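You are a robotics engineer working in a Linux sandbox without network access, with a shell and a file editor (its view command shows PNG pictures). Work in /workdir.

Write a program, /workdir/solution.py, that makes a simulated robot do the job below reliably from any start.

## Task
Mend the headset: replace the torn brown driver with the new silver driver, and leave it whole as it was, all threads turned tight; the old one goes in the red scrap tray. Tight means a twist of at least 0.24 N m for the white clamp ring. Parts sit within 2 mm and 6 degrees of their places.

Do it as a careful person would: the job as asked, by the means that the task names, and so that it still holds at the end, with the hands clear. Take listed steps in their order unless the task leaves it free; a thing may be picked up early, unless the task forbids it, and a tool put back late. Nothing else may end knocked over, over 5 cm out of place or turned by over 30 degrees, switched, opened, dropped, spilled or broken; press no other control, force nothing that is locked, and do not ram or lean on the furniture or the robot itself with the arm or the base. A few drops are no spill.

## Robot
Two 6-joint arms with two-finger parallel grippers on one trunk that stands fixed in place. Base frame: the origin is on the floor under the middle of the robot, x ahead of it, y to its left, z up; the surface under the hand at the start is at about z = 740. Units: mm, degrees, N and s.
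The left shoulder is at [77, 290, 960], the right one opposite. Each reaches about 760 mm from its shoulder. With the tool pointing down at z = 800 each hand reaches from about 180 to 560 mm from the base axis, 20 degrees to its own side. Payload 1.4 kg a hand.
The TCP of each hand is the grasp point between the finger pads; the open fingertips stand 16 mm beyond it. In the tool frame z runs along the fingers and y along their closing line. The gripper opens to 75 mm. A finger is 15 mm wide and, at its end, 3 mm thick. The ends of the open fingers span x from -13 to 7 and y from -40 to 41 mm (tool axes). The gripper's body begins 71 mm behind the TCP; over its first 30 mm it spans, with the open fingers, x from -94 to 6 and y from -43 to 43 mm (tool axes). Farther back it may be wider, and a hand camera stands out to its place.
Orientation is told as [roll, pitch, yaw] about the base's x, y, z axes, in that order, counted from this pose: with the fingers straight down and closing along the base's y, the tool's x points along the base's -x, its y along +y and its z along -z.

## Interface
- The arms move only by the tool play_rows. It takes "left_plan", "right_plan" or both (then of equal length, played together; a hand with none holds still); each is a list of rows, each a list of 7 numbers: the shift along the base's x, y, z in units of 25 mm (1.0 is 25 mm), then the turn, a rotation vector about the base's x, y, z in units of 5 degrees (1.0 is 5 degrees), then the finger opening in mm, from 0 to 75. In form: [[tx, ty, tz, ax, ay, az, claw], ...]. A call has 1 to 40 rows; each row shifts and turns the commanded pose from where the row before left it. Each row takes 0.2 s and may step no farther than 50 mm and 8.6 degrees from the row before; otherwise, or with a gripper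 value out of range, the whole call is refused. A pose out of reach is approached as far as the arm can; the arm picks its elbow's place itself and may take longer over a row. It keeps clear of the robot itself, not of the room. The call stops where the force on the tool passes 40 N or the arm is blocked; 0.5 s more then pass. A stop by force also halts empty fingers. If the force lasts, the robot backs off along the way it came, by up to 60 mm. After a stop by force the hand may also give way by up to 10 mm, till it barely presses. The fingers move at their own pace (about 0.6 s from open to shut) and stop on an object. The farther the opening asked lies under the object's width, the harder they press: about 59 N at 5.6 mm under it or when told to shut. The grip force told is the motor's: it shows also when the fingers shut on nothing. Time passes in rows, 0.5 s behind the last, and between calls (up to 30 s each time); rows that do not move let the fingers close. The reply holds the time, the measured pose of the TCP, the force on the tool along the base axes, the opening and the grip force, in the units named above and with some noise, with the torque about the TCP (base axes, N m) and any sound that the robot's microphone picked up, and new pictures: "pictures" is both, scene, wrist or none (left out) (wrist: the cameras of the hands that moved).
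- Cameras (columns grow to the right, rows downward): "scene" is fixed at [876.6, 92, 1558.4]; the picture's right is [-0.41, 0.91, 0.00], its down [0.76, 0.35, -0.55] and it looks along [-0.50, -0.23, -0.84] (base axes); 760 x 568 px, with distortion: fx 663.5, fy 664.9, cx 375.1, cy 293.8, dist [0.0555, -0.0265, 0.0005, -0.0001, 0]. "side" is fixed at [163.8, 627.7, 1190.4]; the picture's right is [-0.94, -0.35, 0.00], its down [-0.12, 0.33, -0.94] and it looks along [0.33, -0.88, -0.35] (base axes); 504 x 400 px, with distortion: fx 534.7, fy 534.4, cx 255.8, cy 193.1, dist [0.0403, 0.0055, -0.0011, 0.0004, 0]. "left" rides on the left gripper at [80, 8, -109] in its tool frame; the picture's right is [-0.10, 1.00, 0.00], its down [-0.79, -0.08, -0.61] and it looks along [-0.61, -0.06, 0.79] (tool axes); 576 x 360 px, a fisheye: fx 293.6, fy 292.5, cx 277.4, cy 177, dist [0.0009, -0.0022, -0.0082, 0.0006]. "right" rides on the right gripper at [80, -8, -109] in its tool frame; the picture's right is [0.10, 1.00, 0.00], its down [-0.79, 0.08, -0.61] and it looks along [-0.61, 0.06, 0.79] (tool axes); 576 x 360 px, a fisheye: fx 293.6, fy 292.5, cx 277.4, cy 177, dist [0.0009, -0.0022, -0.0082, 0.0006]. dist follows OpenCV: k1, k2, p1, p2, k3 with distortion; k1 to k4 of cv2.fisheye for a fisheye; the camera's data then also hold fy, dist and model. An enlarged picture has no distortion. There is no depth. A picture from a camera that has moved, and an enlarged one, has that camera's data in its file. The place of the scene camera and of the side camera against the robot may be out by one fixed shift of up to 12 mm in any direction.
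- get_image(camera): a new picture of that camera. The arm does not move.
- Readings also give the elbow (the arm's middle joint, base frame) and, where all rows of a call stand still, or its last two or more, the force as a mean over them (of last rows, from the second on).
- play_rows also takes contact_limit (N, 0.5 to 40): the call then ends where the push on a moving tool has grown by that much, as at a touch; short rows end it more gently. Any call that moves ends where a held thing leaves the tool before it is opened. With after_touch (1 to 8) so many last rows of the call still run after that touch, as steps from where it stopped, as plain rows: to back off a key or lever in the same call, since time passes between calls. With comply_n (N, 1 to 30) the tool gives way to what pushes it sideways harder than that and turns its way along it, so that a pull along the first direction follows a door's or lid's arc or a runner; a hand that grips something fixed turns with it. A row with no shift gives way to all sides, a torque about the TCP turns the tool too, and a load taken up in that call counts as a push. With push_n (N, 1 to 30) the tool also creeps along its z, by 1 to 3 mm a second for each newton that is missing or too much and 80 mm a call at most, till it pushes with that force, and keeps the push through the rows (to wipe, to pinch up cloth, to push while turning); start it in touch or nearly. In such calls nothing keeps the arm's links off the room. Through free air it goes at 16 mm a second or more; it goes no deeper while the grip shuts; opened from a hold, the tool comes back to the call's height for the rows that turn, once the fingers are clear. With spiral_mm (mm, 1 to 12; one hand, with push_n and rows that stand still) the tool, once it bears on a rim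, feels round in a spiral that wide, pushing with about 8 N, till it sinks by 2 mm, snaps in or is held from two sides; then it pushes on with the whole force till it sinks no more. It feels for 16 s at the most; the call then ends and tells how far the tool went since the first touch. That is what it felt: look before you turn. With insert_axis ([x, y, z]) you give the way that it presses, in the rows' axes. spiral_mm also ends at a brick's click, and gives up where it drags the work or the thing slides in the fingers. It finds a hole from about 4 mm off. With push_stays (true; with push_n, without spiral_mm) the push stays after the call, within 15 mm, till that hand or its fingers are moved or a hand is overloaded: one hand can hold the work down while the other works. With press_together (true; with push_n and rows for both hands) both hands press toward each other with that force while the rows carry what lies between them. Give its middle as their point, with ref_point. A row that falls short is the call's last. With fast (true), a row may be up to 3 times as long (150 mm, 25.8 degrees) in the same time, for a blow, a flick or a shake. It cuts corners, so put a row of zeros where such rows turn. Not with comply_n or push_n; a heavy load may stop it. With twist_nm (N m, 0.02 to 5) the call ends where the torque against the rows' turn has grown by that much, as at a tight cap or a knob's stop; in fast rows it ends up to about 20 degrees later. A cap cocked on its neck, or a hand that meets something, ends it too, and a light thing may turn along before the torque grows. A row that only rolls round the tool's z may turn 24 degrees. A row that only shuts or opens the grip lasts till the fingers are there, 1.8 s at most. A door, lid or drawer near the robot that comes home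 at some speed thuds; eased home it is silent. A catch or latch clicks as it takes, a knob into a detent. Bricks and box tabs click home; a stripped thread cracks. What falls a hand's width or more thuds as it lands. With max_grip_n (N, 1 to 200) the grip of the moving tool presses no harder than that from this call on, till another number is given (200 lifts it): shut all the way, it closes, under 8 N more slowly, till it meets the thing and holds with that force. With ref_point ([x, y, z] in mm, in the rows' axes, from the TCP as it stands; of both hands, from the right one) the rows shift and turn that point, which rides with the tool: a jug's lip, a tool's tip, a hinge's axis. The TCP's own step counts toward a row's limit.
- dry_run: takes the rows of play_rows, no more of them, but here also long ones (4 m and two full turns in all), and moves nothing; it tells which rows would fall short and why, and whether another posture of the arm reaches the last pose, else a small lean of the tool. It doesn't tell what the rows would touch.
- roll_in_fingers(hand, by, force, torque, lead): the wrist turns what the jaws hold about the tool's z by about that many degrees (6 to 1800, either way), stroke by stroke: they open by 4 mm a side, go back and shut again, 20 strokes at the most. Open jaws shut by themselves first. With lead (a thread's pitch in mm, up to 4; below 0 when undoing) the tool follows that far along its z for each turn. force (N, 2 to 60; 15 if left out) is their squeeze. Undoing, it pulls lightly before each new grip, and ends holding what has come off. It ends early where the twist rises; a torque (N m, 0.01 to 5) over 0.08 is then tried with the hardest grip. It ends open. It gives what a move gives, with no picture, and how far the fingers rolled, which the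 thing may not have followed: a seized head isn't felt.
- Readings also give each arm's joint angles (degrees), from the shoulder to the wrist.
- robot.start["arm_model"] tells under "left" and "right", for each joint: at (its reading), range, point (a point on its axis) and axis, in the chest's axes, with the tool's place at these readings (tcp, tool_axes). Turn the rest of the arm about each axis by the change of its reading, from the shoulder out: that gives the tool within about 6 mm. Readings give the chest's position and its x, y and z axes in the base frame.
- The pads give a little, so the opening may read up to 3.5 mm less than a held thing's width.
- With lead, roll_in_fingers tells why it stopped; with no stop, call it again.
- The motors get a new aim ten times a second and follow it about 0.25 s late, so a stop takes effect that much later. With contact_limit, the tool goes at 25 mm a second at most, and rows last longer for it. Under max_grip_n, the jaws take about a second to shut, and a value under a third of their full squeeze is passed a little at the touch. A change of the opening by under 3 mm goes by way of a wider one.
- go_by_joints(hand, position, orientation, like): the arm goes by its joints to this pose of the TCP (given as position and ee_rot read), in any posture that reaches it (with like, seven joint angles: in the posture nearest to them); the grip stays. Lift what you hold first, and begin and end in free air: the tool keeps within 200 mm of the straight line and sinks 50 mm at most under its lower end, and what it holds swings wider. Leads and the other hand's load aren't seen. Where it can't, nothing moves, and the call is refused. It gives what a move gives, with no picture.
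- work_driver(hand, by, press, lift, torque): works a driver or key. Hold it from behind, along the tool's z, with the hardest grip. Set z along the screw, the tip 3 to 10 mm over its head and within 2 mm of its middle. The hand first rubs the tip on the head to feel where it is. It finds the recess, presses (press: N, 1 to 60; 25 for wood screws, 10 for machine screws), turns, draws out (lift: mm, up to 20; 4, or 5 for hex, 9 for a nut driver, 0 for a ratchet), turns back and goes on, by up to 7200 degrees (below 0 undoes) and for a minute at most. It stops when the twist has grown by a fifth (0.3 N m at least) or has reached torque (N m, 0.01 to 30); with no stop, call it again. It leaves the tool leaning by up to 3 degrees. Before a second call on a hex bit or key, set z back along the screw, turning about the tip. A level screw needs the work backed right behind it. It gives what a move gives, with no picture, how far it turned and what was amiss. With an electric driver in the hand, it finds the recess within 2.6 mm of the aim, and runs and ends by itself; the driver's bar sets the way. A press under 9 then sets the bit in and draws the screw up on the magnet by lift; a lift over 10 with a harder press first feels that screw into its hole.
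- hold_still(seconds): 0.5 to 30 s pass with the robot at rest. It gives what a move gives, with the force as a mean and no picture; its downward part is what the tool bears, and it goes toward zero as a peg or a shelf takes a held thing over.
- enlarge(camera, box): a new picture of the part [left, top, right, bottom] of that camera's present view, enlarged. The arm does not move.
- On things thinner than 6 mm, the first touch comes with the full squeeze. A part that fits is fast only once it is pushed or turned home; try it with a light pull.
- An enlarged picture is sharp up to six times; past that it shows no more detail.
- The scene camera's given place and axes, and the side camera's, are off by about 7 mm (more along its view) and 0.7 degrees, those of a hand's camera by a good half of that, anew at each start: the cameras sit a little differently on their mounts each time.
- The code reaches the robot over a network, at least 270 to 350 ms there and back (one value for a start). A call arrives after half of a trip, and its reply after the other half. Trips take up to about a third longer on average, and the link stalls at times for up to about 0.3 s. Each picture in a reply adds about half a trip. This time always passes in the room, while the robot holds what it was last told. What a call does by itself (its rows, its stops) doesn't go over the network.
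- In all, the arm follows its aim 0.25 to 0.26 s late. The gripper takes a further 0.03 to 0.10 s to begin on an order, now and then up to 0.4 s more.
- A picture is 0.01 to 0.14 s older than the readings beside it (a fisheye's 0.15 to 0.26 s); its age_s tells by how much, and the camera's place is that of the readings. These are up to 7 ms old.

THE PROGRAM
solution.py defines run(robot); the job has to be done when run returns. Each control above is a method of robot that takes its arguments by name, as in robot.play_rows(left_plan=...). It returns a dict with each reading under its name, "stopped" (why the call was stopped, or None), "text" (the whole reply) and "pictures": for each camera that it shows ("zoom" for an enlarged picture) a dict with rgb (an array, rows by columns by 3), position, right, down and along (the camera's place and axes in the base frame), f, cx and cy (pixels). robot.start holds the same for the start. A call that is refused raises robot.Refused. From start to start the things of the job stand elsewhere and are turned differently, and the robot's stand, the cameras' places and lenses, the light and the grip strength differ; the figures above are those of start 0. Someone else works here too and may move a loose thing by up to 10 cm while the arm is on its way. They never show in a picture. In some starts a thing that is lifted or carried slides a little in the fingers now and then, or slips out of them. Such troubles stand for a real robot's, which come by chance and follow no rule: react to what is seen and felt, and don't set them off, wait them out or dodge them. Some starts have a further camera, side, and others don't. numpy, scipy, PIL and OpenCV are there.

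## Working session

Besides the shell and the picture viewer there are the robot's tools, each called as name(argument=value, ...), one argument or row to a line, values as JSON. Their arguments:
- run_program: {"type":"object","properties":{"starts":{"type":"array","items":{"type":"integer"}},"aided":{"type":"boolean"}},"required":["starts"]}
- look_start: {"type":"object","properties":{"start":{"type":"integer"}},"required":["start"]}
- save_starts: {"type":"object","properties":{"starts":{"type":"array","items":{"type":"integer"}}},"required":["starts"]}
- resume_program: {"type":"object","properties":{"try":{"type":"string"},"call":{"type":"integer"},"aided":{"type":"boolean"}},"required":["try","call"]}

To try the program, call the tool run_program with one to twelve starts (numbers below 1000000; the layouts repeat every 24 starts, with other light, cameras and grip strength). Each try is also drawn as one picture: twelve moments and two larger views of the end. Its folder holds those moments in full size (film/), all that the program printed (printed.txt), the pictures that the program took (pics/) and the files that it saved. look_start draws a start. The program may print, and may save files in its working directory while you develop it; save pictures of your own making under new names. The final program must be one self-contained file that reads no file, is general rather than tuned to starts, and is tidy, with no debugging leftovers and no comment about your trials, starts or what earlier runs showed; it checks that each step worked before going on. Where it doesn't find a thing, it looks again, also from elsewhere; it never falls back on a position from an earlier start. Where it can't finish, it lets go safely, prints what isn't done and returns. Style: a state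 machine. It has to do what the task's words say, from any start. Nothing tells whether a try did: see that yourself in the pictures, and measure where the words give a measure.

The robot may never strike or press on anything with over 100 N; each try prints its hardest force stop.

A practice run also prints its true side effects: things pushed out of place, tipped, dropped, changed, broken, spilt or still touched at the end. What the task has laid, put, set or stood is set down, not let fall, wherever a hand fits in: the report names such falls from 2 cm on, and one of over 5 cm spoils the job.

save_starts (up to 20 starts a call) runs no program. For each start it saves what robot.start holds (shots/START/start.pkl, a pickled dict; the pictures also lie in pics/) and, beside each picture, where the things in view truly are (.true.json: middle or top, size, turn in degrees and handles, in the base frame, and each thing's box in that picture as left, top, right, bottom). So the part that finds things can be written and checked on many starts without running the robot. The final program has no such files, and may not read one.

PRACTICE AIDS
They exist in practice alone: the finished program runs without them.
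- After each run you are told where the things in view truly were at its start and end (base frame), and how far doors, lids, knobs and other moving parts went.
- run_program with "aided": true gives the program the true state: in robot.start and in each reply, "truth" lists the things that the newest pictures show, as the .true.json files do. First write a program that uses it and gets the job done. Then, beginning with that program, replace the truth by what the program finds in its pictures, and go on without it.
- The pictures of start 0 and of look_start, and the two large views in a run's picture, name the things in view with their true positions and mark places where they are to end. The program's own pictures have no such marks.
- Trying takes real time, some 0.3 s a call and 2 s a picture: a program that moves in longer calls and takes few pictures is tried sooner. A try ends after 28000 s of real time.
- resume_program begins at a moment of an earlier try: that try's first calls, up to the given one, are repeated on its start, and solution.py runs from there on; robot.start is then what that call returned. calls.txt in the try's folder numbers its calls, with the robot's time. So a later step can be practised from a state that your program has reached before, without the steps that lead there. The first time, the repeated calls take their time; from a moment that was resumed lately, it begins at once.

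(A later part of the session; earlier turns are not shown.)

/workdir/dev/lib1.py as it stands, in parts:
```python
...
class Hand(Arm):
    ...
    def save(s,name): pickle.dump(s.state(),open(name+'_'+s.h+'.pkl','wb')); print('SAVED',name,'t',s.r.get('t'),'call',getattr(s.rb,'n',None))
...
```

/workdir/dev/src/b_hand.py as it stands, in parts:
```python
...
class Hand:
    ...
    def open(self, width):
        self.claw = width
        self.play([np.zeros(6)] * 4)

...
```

```bash
cd /workdir/dev; sed -n 1,480p src/d_job.py
```

```text
# ---------------------------------------------------------------- room on the mat

class Room:
    """A map of the free space over the mat: what the bare mat was seen through."""

    CELL = 4
    POINTS = plane_points(np.arange(-156, 157, CELL), np.arange(-396, 397, CELL), 0)
    LAYERS = POINTS + np.arange(0, 25, CELL)[:, None, None, None] * UP

    def __init__(self):
        self.free = np.zeros(self.LAYERS.shape[:3], bool)

    def near(self, place, radius):
        return np.linalg.norm(self.POINTS[..., :2] - place[:2], axis=-1) < radius

    def add(self, view):
        self.free |= sample(view.bare, view.project(self.LAYERS)) > 0.9

    def renew(self, views):
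        """Believe these views, wherever they reach, over what was seen before."""
        for view in views:
            self.free &= sample(cv2.erode(view.clear, np.ones((5, 5))), view.project(self.LAYERS)) < 0.9
        for view in views:
            self.add(view)

    def revise(self, view, place, radius):
        """Take whatever this view shows round a place, other than the mat in any shade, as an obstacle."""
        covered = sample((view.clear > 0) & (view.warmth > 0.22), view.project(self.POINTS)) > 0.9
        self.free[0] &= ~(self.near(place, radius) & covered)

    def mark(self, place, radius, free):
        self.free[:, self.near(place, radius)] = free

    def clearances(self):
        blocked = (~self.free.all(0)).astype(np.uint8)
        blocked &= cv2.boxFilter(blocked, -1, (3, 3), normalize=False) > 1
        return self.CELL * cv2.distanceTransform(np.pad(1 - blocked, 1), cv2.DIST_L2, 5)[1:-1, 1:-1]

    def clearance(self, place):
        return float(sample(self.clearances(), self.cells(place[None]))[0])

    def cells(self, points):
        return (points[..., 1::-1] + MAT_HALF[::-1]) / self.CELL

    def crowding(self, points):
        """The share of these points that lies on something other than the mat or the table."""
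        return float(sample(~self.free.all(0), self.cells(points)).mean())

    def spot(self, least, wanted, cost, allowed):
        """The allowed place that costs least, counting in what it lacks of the wanted room."""
        places, clearances = self.POINTS[::2, ::2].reshape(-1, 3), self.clearances()[::2, ::2].ravel()
        costs = [cost(place) - 4 * min(room, wanted + 15) + 60 * max(wanted - room, 0) if room >= least else np.inf
                 for place, room in zip(places, clearances)]
        for index in np.argsort(costs)[:np.isfinite(costs).sum()]:
            if allowed(places[index]):
                return places[index]
        raise Setback("there is no free spot within reach")


# ---------------------------------------------------------------- picking and placing

TRAVEL_HEIGHT = 68
STRAY_HEIGHT = 105
HEADSET_HEIGHT = 34
THREAD_RISE = 3.5
THREAD_TURN = 765
RING_HOLE = 17.5
PRY_OPENING = 42
MOST_SEATING_TILT = 20
TIGHT_TWIST = 0.5
TAKING_TILT = 22


@dataclass
class Grip:
    """A part in the fingers: its top from the tip in tool axes, as it is and as the camera puts it."""
    part: Part
    tilt: float
    offset: np.ndarray
    seen_offset: np.ndarray
    lean: float

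    @property
    def droop(self):
        """How much lower the part hangs because it leans."""
        return self.part.radius * np.sin(np.radians(max(self.lean - 2, 0)))


def first(results):
    """The first of these results that is not None; the later ones are not worked out."""
    return next((result for result in results if result is not None), None)


class Bench:
    """The two hands, what is known of the things on the mat, and the skills to move them."""

    def __init__(self, robot):
        self.robot = robot
        self.heard = []
        self.hands = [Hand(robot, name, self.heard) for name in ("left", "right")]
        self.located = False
        self.worker, self.helper = self.hands
        self.room = Room()
        self.cup = self.nest = self.tray = None
        self.tilt = LEAST_TILT
        self.on_cup = {PAD, RING, GRILLE, OLD_DRIVER}
        self.places = {}   # the tops of the parts that lie loose
        self.lost = {}     # parts that have gone missing, and near which place
        self.tried = []    # the headings of the grips that have failed since the last good one

    # -- looking

    def locate_hands(self):
        """Find the mat, and each hand's true pose over it."""
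        axes, origin = find_mat([View(self.robot.get_image(camera=name)["pictures"][name])
                                 for name in ("scene", "left", "right")])
        for hand in self.hands:
            hand.set_mat(axes, origin)
            hand.calibrate()
            if not hand.localise(hand.view, doubt=80):
                raise Setback(f"the {hand.name} hand does not see the mat's grid")
            self.room.add(hand.view)
        self.square_up()
        self.located = True

    def square_up(self):
        """Take the mat's pose in the base frame from where both hands have found themselves."""
        left, right = self.hands
        axes = rotation([0, 0, heading(left.read_tip - right.read_tip) - heading(left.tip - right.tip)])
        origin = np.mean([hand.read_tip - axes @ hand.tip for hand in self.hands], axis=0)
        for hand in self.hands:
            pose = hand.pose()
            hand.set_mat(axes, origin)
            hand.correct(*pose)
        for hand in self.hands:
            hand.keep_off = self.other(hand).rest_pose()[0]

    @staticmethod
    def rest(hand):
        tip, axes = hand.rest_pose()
        if np.linalg.norm(tip - hand.tip) > 25:
            hand.rise_to(TRAVEL_HEIGHT)
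            hand.claw = hand.claw if hand.grip else FULL_OPENING
            hand.move(tip, axes, pace=25)

    def other(self, hand):
        return self.hands[hand is self.hands[0]]

    def survey(self):
        """Map the bare mat anew from both hands' rest poses."""
        for hand in self.hands:
            self.rest(hand)
        self.room.renew([hand.view for hand in self.hands if hand.look()])

    def overviews(self, hint):
        """Look from one place after another, nearest to the hint first; yields the hand that looks."""
        for hand in sorted(self.hands, key=lambda hand: apart(hand.pivot, hint)):
            self.rest(hand)
            if hand.look():
                yield hand
        targets = plane_points([-60, 90], [-300, -150, 0, 150, 300], 0).reshape(-1, 3)
        for target in sorted(targets, key=lambda target: apart(target, hint)):
            hand = min(self.hands, key=lambda hand: apart(hand.pivot, target))
            yaw = hand.outward(target)
            tip = at(hand.pivot + np.clip(apart(hand.pivot, target) - 90, 220, 400) * rotation([0, 0, yaw])[:, 0], 140)
            if hand.reaches(tip, yaw, LEAST_TILT, headroom=0):
                self.rest(self.other(hand))
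                hand.rise_to(TRAVEL_HEIGHT)
                with suppress(Setback):
                    hand.move(tip, attitude(yaw, LEAST_TILT))
                if hand.look():
                    yield hand

    def candidates(self, hand, part, heights, looks=None):
        """Where the hand's last view may show a part, other than where other parts are known to lie."""
        others = [top for other, top in self.places.items() if other is not part]
        return [place for place in search(hand.view, looks or part.looks, heights, self.lost.get(part.kind))
                if not any(in_line(hand.view, place, other) for other in others)]

    def spy(self, hand, part, z, looks=None):
        """The part's top, if the hand's last view shows it level anywhere at about this height."""
        for place in self.candidates(hand, part, [z], looks)[:3]:
            seen = fit_part(hand.zoom(place, part.radius + 25), part, place)
            if seen and abs(seen.top[2] - z) < 20 and seen.lean < 8:
                return seen.at_height(z)
        return None

    def spy_stray(self, hand, part):
        """Where the hand's last view seems to show a lost part, however it lies; the nearer places first."""
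        sightings = []
        for side in sides(part):
            places = self.candidates(hand, side, side.height + STRAY_RISES)
            near = [place for place in places if apart(place, self.lost[part]) < STRAY_RANGE]
            for place in map(np.array, dict.fromkeys(map(tuple, near[:3] + places[:2]))):
                sightings.append(fit_stray(hand.zoom(place, side.radius + 30), side, place))
        sightings = [seen for seen in sightings if seen and seen.quality > 0.65]
        return sorted(sightings, key=lambda seen: apart(seen.top, self.lost[part]) / 500 - seen.quality)

    def find(self, part):
        """Where a loose part lies: where it was last seen, or else by a search."""
        if part not in self.places:
            top = first(self.spy(hand, part, part.height) for hand in self.overviews(self.helper.pivot))
            if top is None:
                self.lose(part, np.zeros(3), "is not to be seen")
            self.places[part] = top
        return self.places[part]

    def lose(self, part, place, how):
        """Note that a part has gone missing near a place, and break off the step."""
        self.on_cup.discard(part)
        self.places.pop(part, None)
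        self.lost[part] = place
        raise Setback(f"the {part.name} {how}")

    def find_tray(self):
        self.tray = first(find_tray(hand.view) for hand in self.overviews(self.helper.pivot))
        if self.tray is None:
            raise Setback("the scrap tray is not to be seen")

    def nearest_hand(self, place):
        """The hand that works at a place with the least tilt, and that tilt."""
        hand = min(self.hands, key=lambda hand: (hand.least_tilt(place), apart(hand.pivot, place)))
        if np.isinf(hand.least_tilt(place)):
            raise Setback("no hand reaches there")
        return hand, hand.least_tilt(place)

    def tray_is_filled(self):
        """Look into the tray from right over it."""
        for _ in range(2):
            hand, tilt = self.nearest_hand(self.tray.middle + TRAY_HEIGHT * UP)
            self.rest(self.other(hand))
            hand.claw = FULL_OPENING
            hand.hover(at(self.tray.middle, 72), attitude(hand.outward(self.tray.middle), tilt), TRAVEL_HEIGHT)
            tray = find_tray(hand.view)
            if tray and apart(tray.middle, self.tray.middle) < 25:
                return tray.is_filled(hand.view)
            self.find_tray()
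        return False

    def see_cup(self, hand):
        """Zoom in on the cup and take its axis anew if its dots show; gives the view and its lift."""
        view = hand.zoom(at(self.cup, 38), 52)
        cup = fit_cup(view, self.cup)
        if cup is None:
            return view, None
        self.cup = at(cup, 0)
        return view, cup[2]

    def see_on_cup(self, hand, part):
        view = hand.zoom(at(self.cup, 48), 62) if part is PAD else self.see_cup(hand)[0]
        return fit_part(view, part, at(self.cup, part.seat + 1))

    @staticmethod
    def see_held(hand, grip):
        """Follow a part that has slid or tipped in the fingers."""
        top = hand.tip + hand.axes @ grip.offset
        view = hand.zoom(top - 4 * UP, grip.part.radius + 12)
        seen = fit_part(view, grip.part, top) or fit_stray(view, grip.part, top, 10)
        if seen is None:
            raise Setback(f"the {grip.part.name} is not seen in the fingers")
        grip.lean = seen.lean
        slide = seen.top - hand.tip - hand.axes @ grip.seen_offset
        if np.linalg.norm(np.cross(slide, seen.ray)) > 0.5 or np.linalg.norm(slide) > 3:
            grip.offset = grip.offset + hand.axes.T @ slide
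            grip.seen_offset = grip.seen_offset + hand.axes.T @ slide

    # -- gripping

    @staticmethod
    def grip_point(part, top, axes, depth):
        """Where the tip goes; a little past the axis, as a leaning finger is lowest at its near corner."""
        ahead = np.cross(axes[:, 1], UP)
        return top + part.aside * axes[:, 1] + 1.5 * ahead - depth * UP

    def close_on(self, hand, part, see, axes, tilt, depth, tolerance=2.5, fit=fit_part):
        """From a hover, go down round the part that see() finds and shut on it.

        A hand that sinks too deep comes up again, and stops short the next time.
        """
        goal = self.grip_point(part, see(), axes, depth)
        hand.align(goal, axes)
        hand.descend(goal, above=depth + 9)
        hand.look()
        top = see()
        goal = self.grip_point(part, top, axes, depth)
        for short in (0, 1.5, 2.5):
            hand.descend(goal, above=depth + 3.5)
            if not hand.centre(goal, tolerance):
                raise Setback(f"the fingers do not come over the {part.name}")
            hand.descend(goal + short * UP, stall=3)
            hand.relax(0.5)
            if hand.tip[2] > goal[2] - max(2.2, 0.7 * depth):
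                break
            hand.rise_to(top[2] + 9, pace=6)
            hand.align(goal, axes)
        if hand.tip[2] > top[2] - 0.45 * part.depth or apart(hand.tip, goal) > 4:
            raise Setback(f"the fingers do not get round the {part.name}")
        hand.shut(part.force)
        hand.look()
        seen = fit(hand.zoom(top - 4 * UP, part.radius + 12), part, top, 9)
        if seen is None:
            raise Setback(f"the {part.name} has moved in the fingers")
        if abs(hand.opening - part.width) > 2.5 + 0.1 * seen.lean:
            raise Setback(f"the fingers read {hand.opening:.1f} mm on the {part.name}")
        self.tried.clear()
        offsets = [hand.axes.T @ (point - hand.tip) for point in (seen.at_height(top[2]), seen.top)]
        return Grip(part, tilt, *offsets, seen.lean)

    def free_yaw(self, hand, part, top, tilt, axis=UP):
        """The heading, within reach, at which the fingers close level on a part and have room round it."""
        self.room.mark(top, part.radius + 4, True)
        half = part.opening / 2
        prints = np.vstack([plane_points(range(-10, 23, 4), part.aside + side * (half + np.arange(0, 10, 3)), 0)
                            for side in (-1, 1)])
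        outward = hand.outward(top)

        def cost(turn):
            axes = rotation([0, 0, outward + turn])
            return (200 * self.room.crowding(top + prints @ axes.T) + 1500 * abs(axes[:, 1] @ axis) + abs(turn) / 3
                    + 60 * sum(abs(wrap(outward + turn - yaw)) < 25 for yaw in self.tried))

        turns = sorted(range(-90, 91, 10), key=cost)
        self.tried.append(outward + next((turn for turn in turns if hand.reaches(top, outward + turn, tilt, 40)), 0))
        return self.tried[-1]

    def pick_up(self, hand, part, tilt, depth):
        """Take a loose part from where it lies flat."""
        top = self.find(part)

        def see():
            guess = self.places[part]
            seen = fit_part(hand.zoom(guess - 4 * UP, part.radius + 18), part, guess, reach=12)
            if seen is None or not seen.lies_flat(within=7):
                self.lose(part, guess, "no longer lies where it did")
            self.places[part] = seen.at_height(part.height + ground(seen.top))
            return self.places[part]

        self.rest(self.other(hand))
        hand.claw = part.opening
        yaw = hand.outward(top)
        hand.hover(self.grip_point(part, top, attitude(yaw, tilt), -30), attitude(yaw, tilt), TRAVEL_HEIGHT)
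        top = see()
        self.room.add(hand.view)
        best = self.free_yaw(hand, part, top, tilt)
        axes = attitude(best, tilt)
        if abs(best - yaw) > 5:
            hand.hover(self.grip_point(part, top, axes, -30), axes, 0)
        hand.grip = self.close_on(hand, part, see, axes, tilt, depth)
        del self.places[part]

    def retrieve(self, part):
        """Search for a lost part from one place after another, and go up to whatever looks like it."""
        for watcher in self.overviews(self.lost[part]):
            for glimpse in self.spy_stray(watcher, part)[:2]:
                seen = None
                with suppress(Setback):
                    hand, tilt = self.nearest_hand(glimpse.top)
                    self.rest(self.other(hand))
                    self.hover_over(hand, glimpse, hand.outward(glimpse.top), tilt)
                    view = hand.zoom(glimpse.top - 4 * UP, part.radius + 22)
                    seen = likeliest(fit_stray(view, side, glimpse.top) for side in sides(part))
                if seen and seen.quality > 0.65:
                    return self.set_right(hand, seen, tilt)
        raise Setback(f"the {part.name} is not to be seen")

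    def hover_over(self, hand, seen, yaw, tilt):
        hand.claw, axes = seen.part.opening, attitude(yaw, tilt)
        hand.hover(self.grip_point(seen.part, seen.top, axes, -40), axes, TRAVEL_HEIGHT)
        return axes

    @staticmethod
    def follow(hand, seen):
        """A function that sees this part, which may lean, anew each time and gives its top."""
        def see():
            nonlocal seen
            part = seen.part
            seen = fit_stray(hand.zoom(seen.top - 4 * UP, part.radius + 22), part, seen.top)
            if seen is None:
                raise Setback(f"the {part.name} is not where it seemed to be")
            return seen.top
        return see

    def set_right(self, hand, seen, tilt):
        """Note where a part has been found.  One that leans, lies on something or is upturned is laid out anew."""
        part, top = seen.part, seen.top
        self.lost[part.kind] = top
        if seen.lies_flat(within=4.5) and not part.upright:
            self.room.mark(top, part.radius + 3, False)
            self.places[part] = seen.at_height(part.height + ground(top))
        elif apart(top, self.cup) < 6 and top[2] < part.seat + 7 and seen.lean < 8 and not part.upright:
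            self.on_cup.add(part)
        else:
            axes = self.hover_over(hand, seen, self.free_yaw(hand, part, top, tilt, seen.axis), tilt)
            depth = min(part.depth + 4 * (part is not PAD), top[2] - ground(top) - 3)
            hand.grip = self.close_on(hand, part, self.follow(hand, seen), axes, tilt, depth, fit=fit_stray)
        del self.lost[part.kind]
        if part.upright:
            hand = self.turn_over(hand)
        if hand.grip:
            self.park(hand)

    def turn_over(self, giver):
        """Pass an upturned part to the other hand, which takes it by its top; gives that hand.

        The hands point at each other high over the mat.  Each is steered in a frame in which it
        points down at a part that lies a little above the ground.
        """
        taker, part = self.other(giver), giver.grip.part.upright
        middle, top = np.array([490, -30 * giver.side, TABLE_HEIGHT + 225]), (35 + part.height / 2) * UP
        frames = [rotation([0, 0, 10 * giver.side]) @ rotation([-90 * hand.side, 0, 0]) for hand in (giver, taker)]

        def sweep_back():
            for hand in sorted(self.hands, key=lambda hand: hand.grip is not None):
                hand.sweep(*hand.rest_pose())

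        for hand in self.hands:
            self.rest(hand)
        with ExitStack() as cleanup:
            cleanup.callback(sweep_back)
            for hand, frame in zip((giver, taker), frames):
                cleanup.enter_context(hand.framed(frame, middle - 35 * frame[:, 2]))
            axes = attitude(0, giver.grip.tilt)
            giver.sweep(top - axes @ giver.grip.offset, axes)
            taker.claw, axes = part.opening + 6, attitude(-65 * giver.side, TAKING_TILT)
            taker.sweep(top + 70 * UP, axes)
            cleanup.callback(lambda: self.let_go(giver if taker.grip else taker, part.opening + 6, top[2] + 50))
            taker.nudge(-30 * UP, pace=11, rest=1)
            taker.look()
            seen = fit_stray(taker.zoom(top, part.radius + 35), part, top, 30)
            if seen is None:
                raise Setback(f"the {part.name} is not seen in the other hand")
            axes = leaning(seen.axis) @ axes
            taker.grip = self.close_on(taker, part, self.follow(taker, seen), axes, TAKING_TILT, part.depth + 1,
                                       fit=fit_stray)
        taker.look()
        self.see_held(taker, taker.grip)
        return taker

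    def hover_over_cup(self, part, yaw=0, aside=0.0):
        hand = self.worker
        self.rest(self.helper)
        axes = attitude(hand.outward(self.cup) + yaw, self.tilt)
        clearance = TRAVEL_HEIGHT if apart(hand.tip, self.cup) > 15 else part.seat + 10
        hand.hover(at(self.cup, part.seat + 24) + aside * axes[:, 1], axes, clearance)
        return axes

    @property
    def pad_fast(self):
        """The pad pops when it comes loose and snaps when it goes home; a pull on it tells the same."""
        return next((sound == "snap" for sound in self.heard[::-1] if sound in ("pop", "snap")), True)

    def pry_pad(self):
        """Lever the pad out of its snap, which holds more than the headset weighs.

        One fingertip stands inside the clamp ring and keeps the cup down.  The other finger grips
        the pad's outside and lifts it as the hand rolls towards the headband.
        """
        hand = self.worker
        hand.claw = PRY_OPENING
        side = np.sign(self.cup @ attitude(hand.outward(self.cup), 0)[:, 1])
        aside = side * (PAD.radius + RING_HOLE) / 2
        axes = self.hover_over_cup(PAD, aside=aside)
        seen = self.see_on_cup(hand, PAD)
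        if seen is None:
            elsewhere = self.spy(hand, PAD, PAD.seat, HEADSET_LOOKS)
            if elsewhere is None and self.nest is not None:
                self.lose(PAD, self.cup, "has left the cup")
            self.cup = self.cup if elsewhere is None else at(elsewhere, 0)
            raise Setback("the ear pad is not where the cup was seen")
        self.cup = at(seen.top, 0)
        self.nest = self.cup if self.nest is None else self.nest
        if seen.top[2] > PAD.seat + 3:
            return
        goal = at(self.cup, GRILLE.seat) + aside * axes[:, 1] + 4 * hand.ahead
        hand.align(goal, axes)
        hand.descend(goal, above=PAD.seat + 3 - GRILLE.seat)
        hand.look()
        hand.centre(goal, 2)
        hand.descend(goal, stall=4)
```

```bash
cd /workdir/dev; sed -n 480,960p src/d_job.py
```

```text
        hand.descend(goal, stall=4)
        if hand.tip[2] > RING.seat + 2:
            raise Setback("the fingers do not get round the ear pad")
        hand.nudge(-12 * UP, pace=4)
        hand.shut(200)
        for _ in range(4):
            was_fast = self.pad_fast
            hand.nudge(np.zeros(3), 5 * side * hand.ahead, rest=1)
            if not was_fast or hand.opening < PAD.width + 4:
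                break
        hand.open(PRY_OPENING)
        hand.rise_to(PAD.seat + 8, pace=6)

    def cup_stays(self, hand, part):
        """Whether the cup has stayed in its nest now that the part is lifted."""
        hand.look()
        view, lift = self.see_cup(hand)
        if part is not PAD:
            return lift is not None and lift < 1.5
        grille = fit_part(view, GRILLE, at(self.cup, GRILLE.seat + 2))
        return grille is None or grille.top[2] < GRILLE.seat + 2.8

    def take_off(self, part):
        """Lift a part off the cup; tells whether it came."""
        hand, was_loose = self.worker, not self.pad_fast
        hand.claw = 45 if part in DRIVERS else part.opening
        axes = self.hover_over_cup(part, aside=part.aside)
        sightings = [self.see_on_cup(hand, part)]
        if sightings[0] is None:
            self.lose(part, self.cup, "is not seen on the cup")

        def see():
            seen = sightings.pop() if sightings else self.see_on_cup(hand, part)
            if seen is None:
                raise Setback(f"the {part.name} is out of sight")
            if part is PAD:
                self.cup = at(seen.top, 0)
            seated = part is not PAD and seen.lean < 4 and apart(seen.at_height(part.seat), self.cup) < 1.5
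            return seen.at_height(part.seat) if seated else seen.top

        def snapped():
            return part is PAD and was_loose and self.pad_fast

        grip = self.close_on(hand, part, see, axes, self.tilt, part.depth, tolerance=1.2 if part in DRIVERS else 2.5)
        gripped = hand.tip
        if part is PAD:
            hand.nudge(2 * UP, -3 * hand.ahead)
        hand.ease_up(7 if part is PAD else 4, until=snapped)
        came = not snapped() and self.cup_stays(hand, part)
        if part is PAD:
            self.heard.append("pop" if came else "snap")
        if came:
            hand.grip = grip
            self.on_cup.remove(part)
            return True
        if part is PAD:
            hand.look()
            self.see_held(hand, grip)
            gripped = at(self.nest, PAD.seat) - axes @ grip.offset
            hand.align(gripped, axes)
            hand.centre(gripped, 1.5)
        hand.descend(gripped - 2 * UP, stall=20)
        self.let_go(hand, part.opening, part.seat + 14)
        return False

    @staticmethod
    def let_go(hand, opening, height):
        hand.relax(0.7)
        hand.grip = None
        hand.open(min(opening, FULL_OPENING))
        hand.rise_to(height, pace=6)

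    # -- carrying

    def carry(self, hand, top, yaw, above):
        """Bring the held part over the place for its top, passing over the headset."""
        grip = hand.grip
        axes = attitude(yaw, grip.tilt)
        offset = axes @ grip.offset
        over = max([HEADSET_HEIGHT, *(part.seat for part in self.on_cup)])
        self.rest(self.other(hand))
        hand.hover(top - offset + (above + grip.droop) * UP, axes, over + 8 + grip.part.height + grip.droop - offset[2])
        if not hand.holds:
            raise Setback(f"the {grip.part.name} has slipped")
        return axes

    @staticmethod
    def hide_held(hand):
        part, top = hand.grip.part, hand.tip + hand.axes @ hand.grip.offset
        hand.view.hide(np.vstack([top + (part.radius + 4) * CIRCLE + z * UP for z in (3, -part.height - 3)]))

    def lower_and_release(self, hand, top, axes):
        """Stand the held part where its top is to be and let go of it."""
        grip, part = hand.grip, hand.grip.part
        goal = top + grip.droop * UP - axes @ grip.offset
        hand.align(goal, axes)
        hand.descend(goal, above=9)
        hand.look()
        hand.descend(goal - 0.5 * UP, stall=4)
        if hand.tip[2] > goal[2] + 6:
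            hand.look()
            self.see_held(hand, grip)
        self.room.mark(top, part.radius + 3, False)
        reached = hand.tip + hand.axes @ grip.offset
        if reached[2] > top[2] + grip.droop + 6:
            raise Setback(f"something lies under the {part.name}")
        (self.lost if part.upright else self.places)[part.kind] = at(reached, top[2])
        self.let_go(hand, part.opening - 2, top[2] + 18)

    def put_down(self, hand, cost, allowed=lambda place: True):
        """Set the held part down on the bare spot that costs least."""
        part, tilt = hand.grip.part, hand.grip.tilt
        wanted = part.aside + part.opening / 2 + 10
        for _ in range(4):
            spot = self.room.spot(part.radius + 7, wanted, cost,
                                  lambda place: hand.reaches_out(at(place, part.height), tilt) and allowed(place))
            top, room = at(spot, part.height), self.room.clearance(spot)
            axes = self.carry(hand, top, hand.outward(spot), above=28)
            self.hide_held(hand)
            self.room.revise(hand.view, spot, wanted)
            if self.room.clearance(spot) >= min(room, wanted - 8):
                return self.lower_and_release(hand, top, axes)
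        raise Setback(f"no spot stays free for the {part.name}")

    def park(self, hand):
        """Set the held part down near the cup, on the hand's own side."""
        side = np.sign(hand.pivot[1] - self.other(hand).pivot[1])
        self.put_down(hand, lambda place: apart(place, self.cup) + 0.5 * max(apart(place, hand.pivot), 280)
                      + 300 * (side * (place[1] - self.cup[1]) < 60))

    def pass_on(self, hand, taker, tilt):
        """Set the held part down where the taker reaches it with this tilt, and neither arm has to stretch."""
        part, start = hand.grip.part, hand.tip
        self.put_down(hand,
                      lambda place: max(apart(place, each.pivot) for each in self.hands) + 0.3 * apart(place, start),
                      lambda place: taker.reaches_out(at(place, part.height + 15), tilt))

    def fetch(self, hand, part, least_tilt, most_tilt, depth):
        """Take up a loose part with a tilt in this range; it is first moved nearer if need be."""
        top = self.find(part)
        if hand.least_tilt(top) > most_tilt:
            self.survey()
            bearer, tilt = self.nearest_hand(top)
            self.pick_up(bearer, part, tilt, max(part.depth, 0.4 * part.height))
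            self.pass_on(bearer, hand, least_tilt)
            top = self.find(part)
        self.pick_up(hand, part, max(least_tilt, hand.least_tilt(top)), depth)

    # -- putting together

    def put_on(self, part, rise=0.0):
        """Fetch a part, lower it onto the cup and let go of it."""
        hand = self.worker
        self.fetch(hand, part, self.tilt, max(self.tilt, MOST_SEATING_TILT), part.depth)
        if part in DRIVERS and not 2 < (hand.axes @ hand.grip.offset)[2] < 6:
            self.places[part] = hand.tip + hand.axes @ hand.grip.offset
            self.let_go(hand, part.opening, TRAVEL_HEIGHT)
            raise Setback("the fingers sit too deep or too high on the driver")

        def goal():
            self.see_cup(hand)
            self.see_held(hand, hand.grip)
            if hand.grip.lean > 4.5:
                raise Setback(f"the {part.name} does not sit level in the fingers")
            return at(self.cup, part.seat + rise) - axes @ hand.grip.offset

        for _ in range(3):
            axes = self.carry(hand, at(self.cup, part.seat + rise), hand.outward(self.cup), above=part.entry + 20)
            aim = goal()
            hand.align(aim, axes)
            hand.descend(aim, above=part.entry + 5)
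            hand.look()
            aim = goal()
            hand.descend(aim, above=part.entry)
            hand.look()
            hand.centre(aim, 1.5 if part is PAD else 0.8)
            hand.descend(aim, stall=5)
            hand.look()
            goal()
            if self.is_down_on_cup(hand):
                return self.leave_on_cup(hand)
        raise Setback(f"the {part.name} does not go down into its place")

    def is_down_on_cup(self, hand):
        """Whether the held part is in its place.  Lifted from there, ring and pad might take the headset along."""
        part, top = hand.grip.part, hand.tip + hand.axes @ hand.grip.offset
        across, above = {PAD: (5, 6), RING: (4, THREAD_RISE + 2.4)}.get(part, (1.6, 2.4))
        return apart(top, self.cup) < across and top[2] < part.seat + above

    def leave_on_cup(self, hand):
        part = hand.grip.part
        self.on_cup.add(part)
        self.let_go(hand, part.width + (20 if part is PAD else 9), part.seat + 18)

    def seating(self, part, yaw):
        """How far a part on the cup is from its seat, in mm and in degrees."""
        self.worker.claw = FULL_OPENING
        self.hover_over_cup(part, yaw)
        seen = self.see_on_cup(self.worker, part)
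        if seen is None:
            self.lose(part, self.cup, "is not seen on the cup")
        return np.array([apart(seen.at_height(part.seat), self.cup), seen.lean])

    def sits(self, part, limits):
        """Whether a part's seating is within these limits; before work is undone, it is looked at again."""
        return any(np.all(self.seating(part, yaw) < limits) for yaw in (0, 30, -30))

    def press_pad(self, yaw):
        """Push the pad home with both open fingers on its crest."""
        hand = self.worker
        hand.claw = 72
        axes = self.hover_over_cup(PAD, yaw)
        goal = at(self.cup, PAD.seat - 10)
        hand.align(goal, axes)
        hand.descend(goal, stall=4)
        for _ in range(3):
            hand.nudge(-9 * UP, pace=3)
        hand.rise_to(PAD.seat + 12)

    def stroke_span(self):
        """How far to either side of straight outward the worker can turn over the cup."""
        hand, tip = self.worker, at(self.cup, RING.seat - RING.depth)
        spans = range(80, 10, -10)
        return next((span for span in spans if all(hand.reaches(tip, hand.outward(tip) + side * span, self.tilt, 25)
                                                   for side in (-1, 1))), 20)

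    def stroke(self, direction, step, done=lambda: False):
        """Grip the ring and turn it by one stroke of the wrist, or until done(); gives the angle."""
        hand, span = self.worker, self.stroke_span()
        hand.claw = RING.opening
        axes = self.hover_over_cup(RING, -direction * span)
        if self.see_on_cup(hand, RING) is None:
            raise Setback("the clamp ring is not seen on the cup")
        goal = at(self.cup, RING.seat - RING.depth + 1)
        hand.align(goal, axes)
        hand.descend(goal, above=RING.depth + 6)
        hand.look()
        hand.centre(goal, 2.5)
        hand.descend(goal, stall=6)
        if hand.tip[2] > goal[2] + 3 or apart(hand.tip, goal) > 4:
            raise Setback("the fingers do not get round the clamp ring")
        hand.relax(0.5)
        hand.shut(40)
        if abs(hand.opening - RING.width) > 3:
            raise Setback(f"the fingers read {hand.opening:.1f} mm on the clamp ring")
        start = hand.yaw
        hand.nudge(-10 * UP, pace=5)
        count = int(np.ceil(2 * span / step))
        with suppress(GripLost):
            for _ in range(count):
                hand.nudge(np.zeros(3), direction * 2 * span / count * UP)
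                if done():
                    break
        angle = abs(wrap(hand.yaw - start))
        self.let_go(hand, RING.opening, RING.seat + 12)
        return angle


# ---------------------------------------------------------------- the job

class Job(Bench):
    """The state machine: each state does a step, checks it and returns the next state.

    A state that meets a setback is followed by the state recover, and then taken up again.
    """

    TRIES = 10

    def __init__(self, robot):
        super().__init__(robot)
        self.interrupted = None
        self.tries = Counter()
        self.unscrewed, self.to_unscrew = 0.0, THREAD_TURN
        self.done = {"take the torn driver out": False, "put the torn driver in the tray": False,
                     "fit the new driver": False, "fit the grille": False,
                     "tighten the clamp ring": False, "fit the ear pad": False}

    def run(self):
        state = self.get_bearings
        while state is not None:
            name = state.__name__.replace("_", " ")
            self.tries[name] += 1
            if self.tries[name] > self.TRIES:
                print(f"Giving up at: {name}")
                break
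            try:
                print(name)
                state = state()
            except (Setback, self.robot.Refused) as setback:
                print(f"  setback: {setback}")
                self.interrupted = self.interrupted if state == self.recover else state
                state = self.recover
        for hand in self.hands if self.located else ():
            self.withdraw(hand)
        missing = [step for step, done in self.done.items() if not done]
        print("Not done: " + "; ".join(missing) if missing else "The headset is mended.")

    def empty(self, hand):
        """Set down what a hand still holds, open it and lift it clear."""
        if hand.grip and not hand.holds:
            self.lost[hand.grip.part.kind], hand.grip = hand.tip, None
        if hand.grip and self.is_down_on_cup(hand):
            self.leave_on_cup(hand)
        if hand.grip:
            self.park(hand)
        height = STRAY_HEIGHT if self.lost else TRAVEL_HEIGHT
        if hand.tip[2] < height - 2:
            self.let_go(hand, max(hand.claw, hand.opening + 10), height)

    def withdraw(self, hand):
        """Leave the hand empty and clear of the work; what finds no spot is lowered where it is."""
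        with suppress(Setback, self.robot.Refused):
            self.empty(hand)
        with suppress(Setback, self.robot.Refused):
            if hand.grip:
                hand.descend(at(hand.tip, 0), stall=4)
                self.let_go(hand, hand.grip.part.opening, STRAY_HEIGHT)
            self.rest(hand)

    # -- states

    def recover(self):
        for hand in self.hands if self.located else ():
            self.empty(hand)
        if OLD_DRIVER in self.lost and self.tray and self.tray_is_filled():
            del self.lost[OLD_DRIVER]
            self.interrupted = self.check_tray
        for part in list(self.lost):
            self.retrieve(part)
        del self.tries["recover"]
        return self.interrupted

    def get_bearings(self):
        if not self.located:
            self.locate_hands()
        for hand in self.hands:
            self.rest(hand)
        for hand in self.hands:
            if hand.look():
                self.room.add(hand.view)
        self.square_up()
        pad = first(self.spy(hand, PAD, PAD.seat, HEADSET_LOOKS) for hand in self.overviews(np.zeros(3)))
        if pad is None:
            raise Setback("the headset is not to be seen")
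        self.cup = at(pad, 0)
        self.worker, self.tilt = self.nearest_hand(at(self.cup, 35))
        self.helper = self.other(self.worker)
        return self.loosen_pad

    def loosen_pad(self):
        for _ in range(4):
            if PAD in self.on_cup and self.pad_fast:
                self.pry_pad()
        return self.take_pad_off

    def remove(self, part):
        """Take a part off the cup and set it aside, unless it is off; tells whether it is off now."""
        if part in self.on_cup and self.take_off(part):
            self.park(self.worker)
        return part not in self.on_cup

    def take_pad_off(self):
        return self.unscrew_ring if self.remove(PAD) else self.loosen_pad

    def unscrew_ring(self):
        while RING in self.on_cup and self.unscrewed < self.to_unscrew:
            self.unscrewed += max(self.stroke(+1, 180), 20)
        return self.take_ring_off

    def take_ring_off(self):
        if self.remove(RING):
            return self.fit_grille if self.done["fit the new driver"] else self.take_grille_off
        self.to_unscrew = self.unscrewed + 100
        return self.unscrew_ring

    def take_grille_off(self):
        if not self.remove(GRILLE):
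            raise Setback("the grille sticks")
        return self.take_old_driver_out

    def take_old_driver_out(self):
        if OLD_DRIVER in self.on_cup:
            if not self.take_off(OLD_DRIVER):
                raise Setback("the torn driver sticks")
            self.pass_on(self.worker, self.helper, MOST_SEATING_TILT)
        self.done["take the torn driver out"] = True
        return self.scrap_old_driver

    def scrap_old_driver(self):
        self.find_tray()
        height = (TRAY_FLOOR + OLD_DRIVER.height) * UP
        hand, tilt = self.nearest_hand(self.tray.middle + height)
        self.fetch(hand, OLD_DRIVER, tilt, tilt + 14, 0.4 * OLD_DRIVER.height)
        for _ in range(3):
            middle = self.tray.middle
            axes = self.carry(hand, middle + height, hand.outward(middle), above=34)
            self.hide_held(hand)
            tray = find_tray(hand.view)
            if tray is None:
                break
            self.tray = tray
            if apart(tray.middle, middle) < 10:
                self.lower_and_release(hand, tray.middle + height, axes)
                return self.check_tray
        raise Setback("the scrap tray is no longer where it was")

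    def check_tray(self):
        if self.tray_is_filled():
            self.done["put the torn driver in the tray"] = True
            return self.fit_new_driver
        self.places.pop(OLD_DRIVER, None)
        self.lost[OLD_DRIVER], self.interrupted = self.tray.middle, self.scrap_old_driver
        return self.recover

    def fit(self, part, limits, rise=0.0):
        """Put a part on the cup unless it sits there; one that sits badly is taken off again.

        A ring that does not come off has taken the thread, and is judged when it has been tightened.
        """
        if part not in self.on_cup:
            self.put_on(part, rise)
        if not self.sits(part, limits) and (self.remove(part) or part is not RING):
            raise Setback(f"the {part.name} did not sit in its place")

    def fit_new_driver(self):
        self.fit(NEW_DRIVER, limits=(1.6, 3.5))
        self.done["fit the new driver"] = True
        return self.fit_grille

    def fit_grille(self):
        self.fit(GRILLE, limits=(2.0, 2.5))
        self.done["fit the grille"] = True
        return self.set_ring_on

    def set_ring_on(self):
        self.fit(RING, limits=(THREAD_RISE + 3, 5), rise=THREAD_RISE)
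        return self.tighten_ring

    def tighten_ring(self):
        hand, twists, turned = self.worker, [], 0.0

        def tight():
            running = np.clip(np.median(twists), 0.05, 0.35) if twists else 0.15
            return bool(twists) and twists[-1] > running + TIGHT_TWIST

        def feel():
            twists.append(hand.twist)
            return tight()

        if RING not in self.on_cup:
            return self.set_ring_on
        while not tight() and turned < 1400:
            turned += max(self.stroke(-1, 40 if turned < 420 else 10, feel), 20)
        if tight() and self.sits(RING, (1.6, 3)):
            self.done["tighten the clamp ring"] = True
            return self.fit_pad
        print("  the clamp ring has not gone down tight; it is taken off again")
        self.unscrewed, self.to_unscrew = 0.0, min(turned, THREAD_TURN) + 100
        return self.unscrew_ring

    def fit_pad(self):
        if PAD not in self.on_cup:
            self.put_on(PAD)
        for yaw in (0, 45, -45):
            if not self.pad_fast:
                self.press_pad(yaw)
        if not self.pad_fast and self.remove(PAD):
            raise Setback("the ear pad has not gone home")
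        if not self.sits(PAD, (2.5, 3)):
            self.pry_pad()
            self.remove(PAD)
            raise Setback("the ear pad sat askew")
        self.done["fit the ear pad"] = True
        return None


def run(robot):
    Job(robot).run()
```

```bash
cd /workdir/runs/057_start118; python3 -c "
from PIL import Image
ims=[Image.open(f'z_{a}_{c}.png').convert('RGB') for a in 'ab' for c in ('side','scene','left')]
print([i.size for i in ims])
W,H=560,420
m=Image.new('RGB',(3*W,2*H))
for k,i in enumerate(ims):
    i.thumbnail((W,H)); m.paste(i,((k%3)*W,(k//3)*H))
m.save('/workdir/dev/m.png')
"; sed -n 455,480p ../055_start118/calls.txt | cut -c1-300
```

```text
[(480, 480), (480, 480), (480, 480), (480, 480), (480, 480), (480, 480)]
455 683.8 s play_rows
456 684.8 s play_rows
457 685.9 s play_rows
458 689.0 s play_rows
459 690.1 s play_rows
460 691.1 s enlarge
461 692.7 s play_rows
462 693.9 s play_rows
463 695.2 s play_rows
464 696.3 s play_rows
465 697.5 s play_rows
466 698.6 s play_rows
467 699.6 s enlarge
468 701.2 s play_rows
469 703.9 s play_rows
470 705.8 s play_rows
471 706.8 s play_rows
472 708.8 s play_rows
473 710.1 s play_rows
474 711.4 s play_rows
475 712.4 s play_rows
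476 713.5 s play_rows
477 714.6 s play_rows
478 715.6 s play_rows
479 717.3 s play_rows
480 718.4 s play_rows
```

View /workdir/dev/m.png

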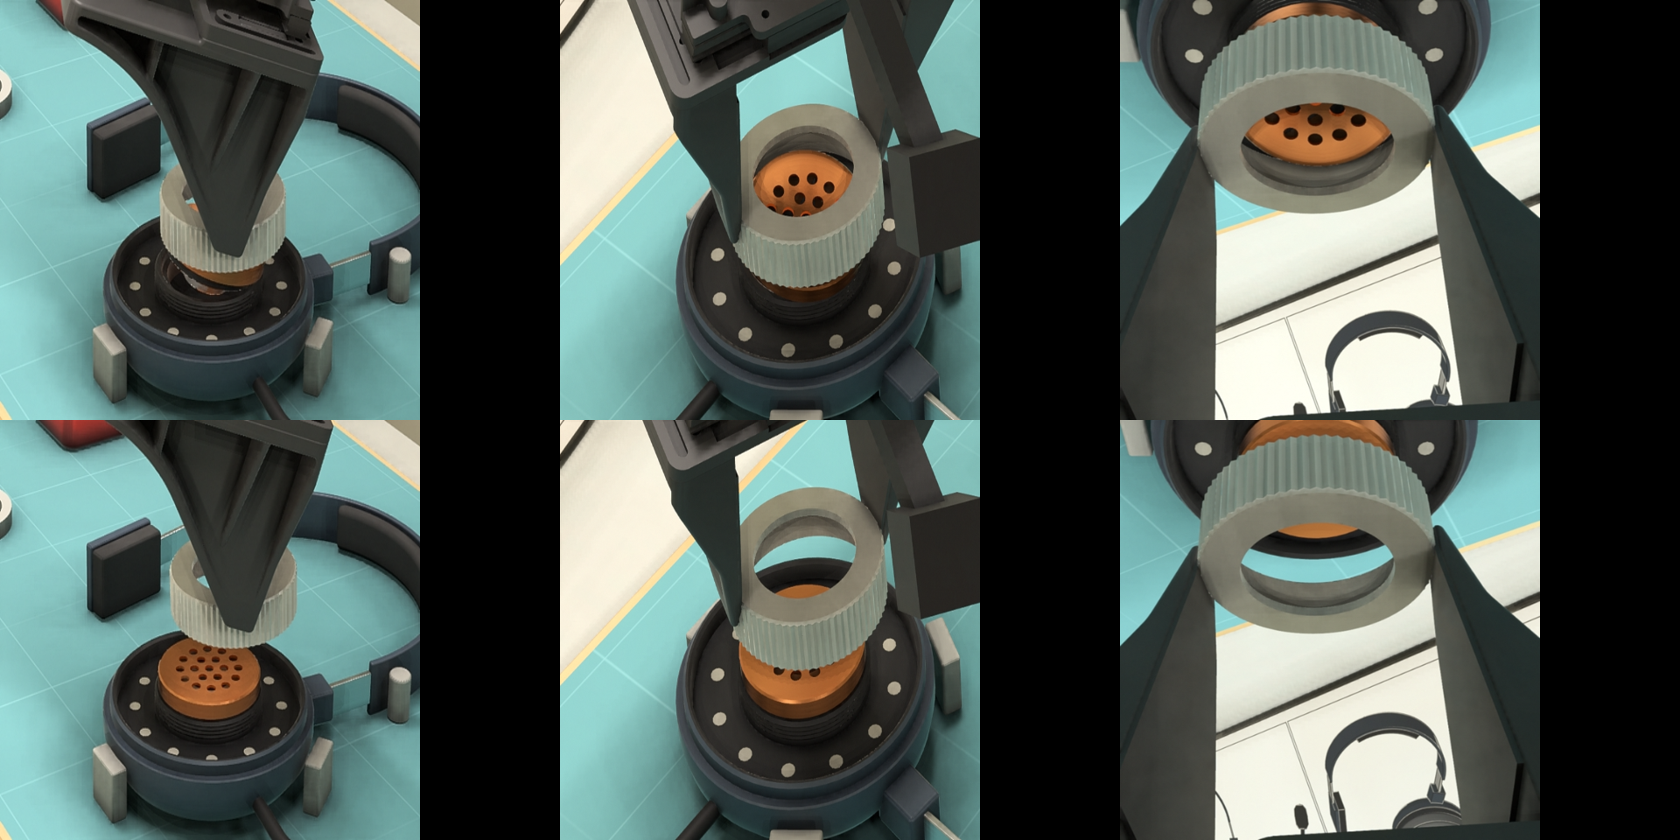

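```bash
cd /workdir/runs/057_start118; python3 -c "
from PIL import Image
a=Image.open('z_a_side.png').convert('RGB').crop((100,130,340,370)).resize((720,720),Image.BICUBIC)
b=Image.open('z_a_scene.png').convert('RGB').crop((110,80,400,370)).resize((720,720),Image.BICUBIC)
m=Image.new('RGB',(1440,720)); m.paste(a,(0,0)); m.paste(b,(720,0)); m.save('/workdir/dev/m.png')
"; cat printed.txt | tail -30 | cut -c1-250; cat /workdir/dev/src/c_parts.py | sed -n 1,130p
```

```text
{'left_position': [547.6, 105.6, 818.9], 'left_ee_rot': [-0.8, -14.1, -25.5], 'left_force': [-0.2, -0.7, -1.4], 'left_wrist_torque': [-0.03, -0.06, 0.02], 'left_gripper_width': 52.3, 'left_finger_force': 28.8, 'left_joint angles': [21.5, 64.1, 0.0, 4
[544.9, 106.8, 836.4] [1.4, 0.4, -1.3]

# ---------------------------------------------------------------- the parts

def warm(view):
    return np.minimum(view.warmth, 1.0)


def bright(view):
    return view.light


def dark(view):
    return -view.light


def white(view):
    return view.light - 1.5 * np.abs(view.warmth - 0.5)


@dataclass(frozen=True)
class Edge:
    """Where one of some colour measures drops as one leaves a round part.

    The edge is the silhouette of some circles (radius, height under the top), or of the hole they
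    enclose, between two angles counted from the side that faces the camera.
    """
    measures: tuple
    circles: tuple
    arc: tuple = (0, 180)
    hole: bool = False

    def drop(self, view, inside, outside):
        images = [view.measured(measure) for measure in self.measures]
        return np.max([sample(image, inside) - sample(image, outside) for image in images], axis=0)


@dataclass(frozen=True)
class Looks:
    """A part's edges and the colour of a circle on its top; fine edges or holes, if any, serve from close by."""
    edges: tuple
    face_radius: float
    face_warmth: tuple
    face_light: tuple
    fine_edges: tuple = ()
    holes_depth: float = None


@dataclass(frozen=True, eq=False)
class Part:
    name: str
    radius: float
    height: float
    seat: float      # height of its top when it sits in the cup
    entry: float     # from this far above its seat on, it may meet the cup
    width: float     # what the fingers read when they hold it
    opening: float   # finger opening to go round it
    depth: float     # how far under its top the tip goes
    force: float
    looks: Looks
    aside: float = 0.0   # the grip's distance from its axis
    upright: "Part" = None   # for a part that lies upside down, the same part the right way up

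    @property
    def kind(self):
        return self.upright or self

    def upturned(self, depth, **changes):
        looks = replace(self.looks, **changes)
        return replace(self, name=f"upturned {self.name}", depth=depth, looks=looks, upright=self)

    def rise(self, top):
        """How far it is above the ground with its top at this place; 0 within what the camera can tell."""
        rise = top[2] - ground(top) - self.height
        return rise if abs(rise) > min(5, 0.4 * self.height) else 0


def rounding(radius, side):
    """Circles that make up the rounded top of the pad."""
    return tuple((radius + side * 9.5 * np.sin(a), 9.5 * (np.cos(a) - 1)) for a in np.radians(range(0, 91, 10)))


PAD = Part("ear pad", radius=47.3, height=31.5, seat=57.7, entry=10, width=18.3, opening=36, depth=11, force=25,
           aside=38,
           looks=Looks((Edge((warm, dark), rounding(37.75, 1), (85, 180)),
                        Edge((bright,), ((46.75, -21.2),), (0, 50)),
                        Edge((warm, dark), rounding(38.3, -1), (0, 60), hole=True)),
                       37.5, (0.15, 0.8), (-1.2, 0.7)))
RING = Part("clamp ring", radius=27, height=15, seat=42.0, entry=11, width=52.6, opening=66, depth=8, force=30,
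            looks=Looks((Edge((white,), ((26.9, -0.4), (27.1, -15.2))),
                         Edge((white,), ((17.5, -0.2), (17.6, -1.8)), hole=True)),
                        22.0, (0.25, 0.75), (-0.7, 1.3)))
GRILLE = Part("grille", radius=22.5, height=5.9, seat=39.9, entry=7.5, width=43.6, opening=58, depth=3.6, force=15,
              looks=Looks((Edge((warm,), ((22.05, 0.2),), (90, 180)), Edge((bright,), ((22.27, -0.75),), (0, 80))),
                          19.0, (0.8, 1.9), (-1.0, 1.3), holes_depth=0))
OLD_DRIVER = Part("torn driver", radius=20, height=16, seat=38.7, entry=6, width=38.8, opening=54, depth=3.6, force=12,
                  looks=Looks((Edge((warm,), ((18.35, 0.3),), (0, 90)), Edge((warm,), ((18.6, -0.35),), (90, 180))),
                              16.0, (0.6, 1.6), (-2.6, 0.45)))
NEW_DRIVER = Part("new driver", radius=20, height=16, seat=38.7, entry=6, width=38.8, opening=54, depth=3.6, force=12,
                  looks=Looks((Edge((bright,), ((17.95, 0.4),), (0, 90)), Edge((bright,), ((18.15, -0.35),), (90, 180)),
                               Edge((dark,), ((19.5, 0.3), (19.7, -8.1)))),
                              12.5, (0.15, 0.8), (-0.7, 1.3),
                              (Edge((bright,), ((18.27, -0.35),), (90, 180)), Edge((dark,), ((8.95, -1.3),), (0, 70)),
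                               Edge((bright,), ((8.95, -1.3),), (115, 180)))))
DRIVERS = (OLD_DRIVER, NEW_DRIVER)

UPTURNED = [RING.upturned(8, face_radius=25.4,
                          edges=(RING.looks.edges[0],
                                 Edge((white,), ((24.0, 0), (17.5, -13.2), (17.6, -15)), hole=True))),
            GRILLE.upturned(3.6, holes_depth=4.6),
            *(driver.upturned(12, face_radius=6.5, face_warmth=(0.15, 0.8), face_light=(-0.7, 1.3), fine_edges=(),
                              edges=(Edge((bright, warm), ((10, -0.3),), (70, 180)),
                                     Edge((warm, dark), ((19.7, -8), (19.7, -16)))))
              for driver in DRIVERS)]

# How a part that has fallen may lie: its axis, how far it is raised by what is under it, and how far off.
STRAY_AXES = [UP] + [rotation(lean * way)[:, 2] for lean, step in ((16, 6), (32, 4)) for way in CIRCLE[::step]]
STRAY_RISES = np.array([2, 18, 34])
STRAY_RANGE = 130

# From afar the whole headset is told by the copper that shows in the middle of its pad.
HEADSET_LOOKS = replace(PAD.looks, edges=(Edge((warm,), ((16.5, GRILLE.seat - PAD.seat),)),))


@dataclass
class Sighting:
    """A part as seen: the middle of its top, its axis, and the line of sight to it.

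    The distance along the line of sight is the least certain, so what is known of the part's place
    is used to fix it.
    """
```

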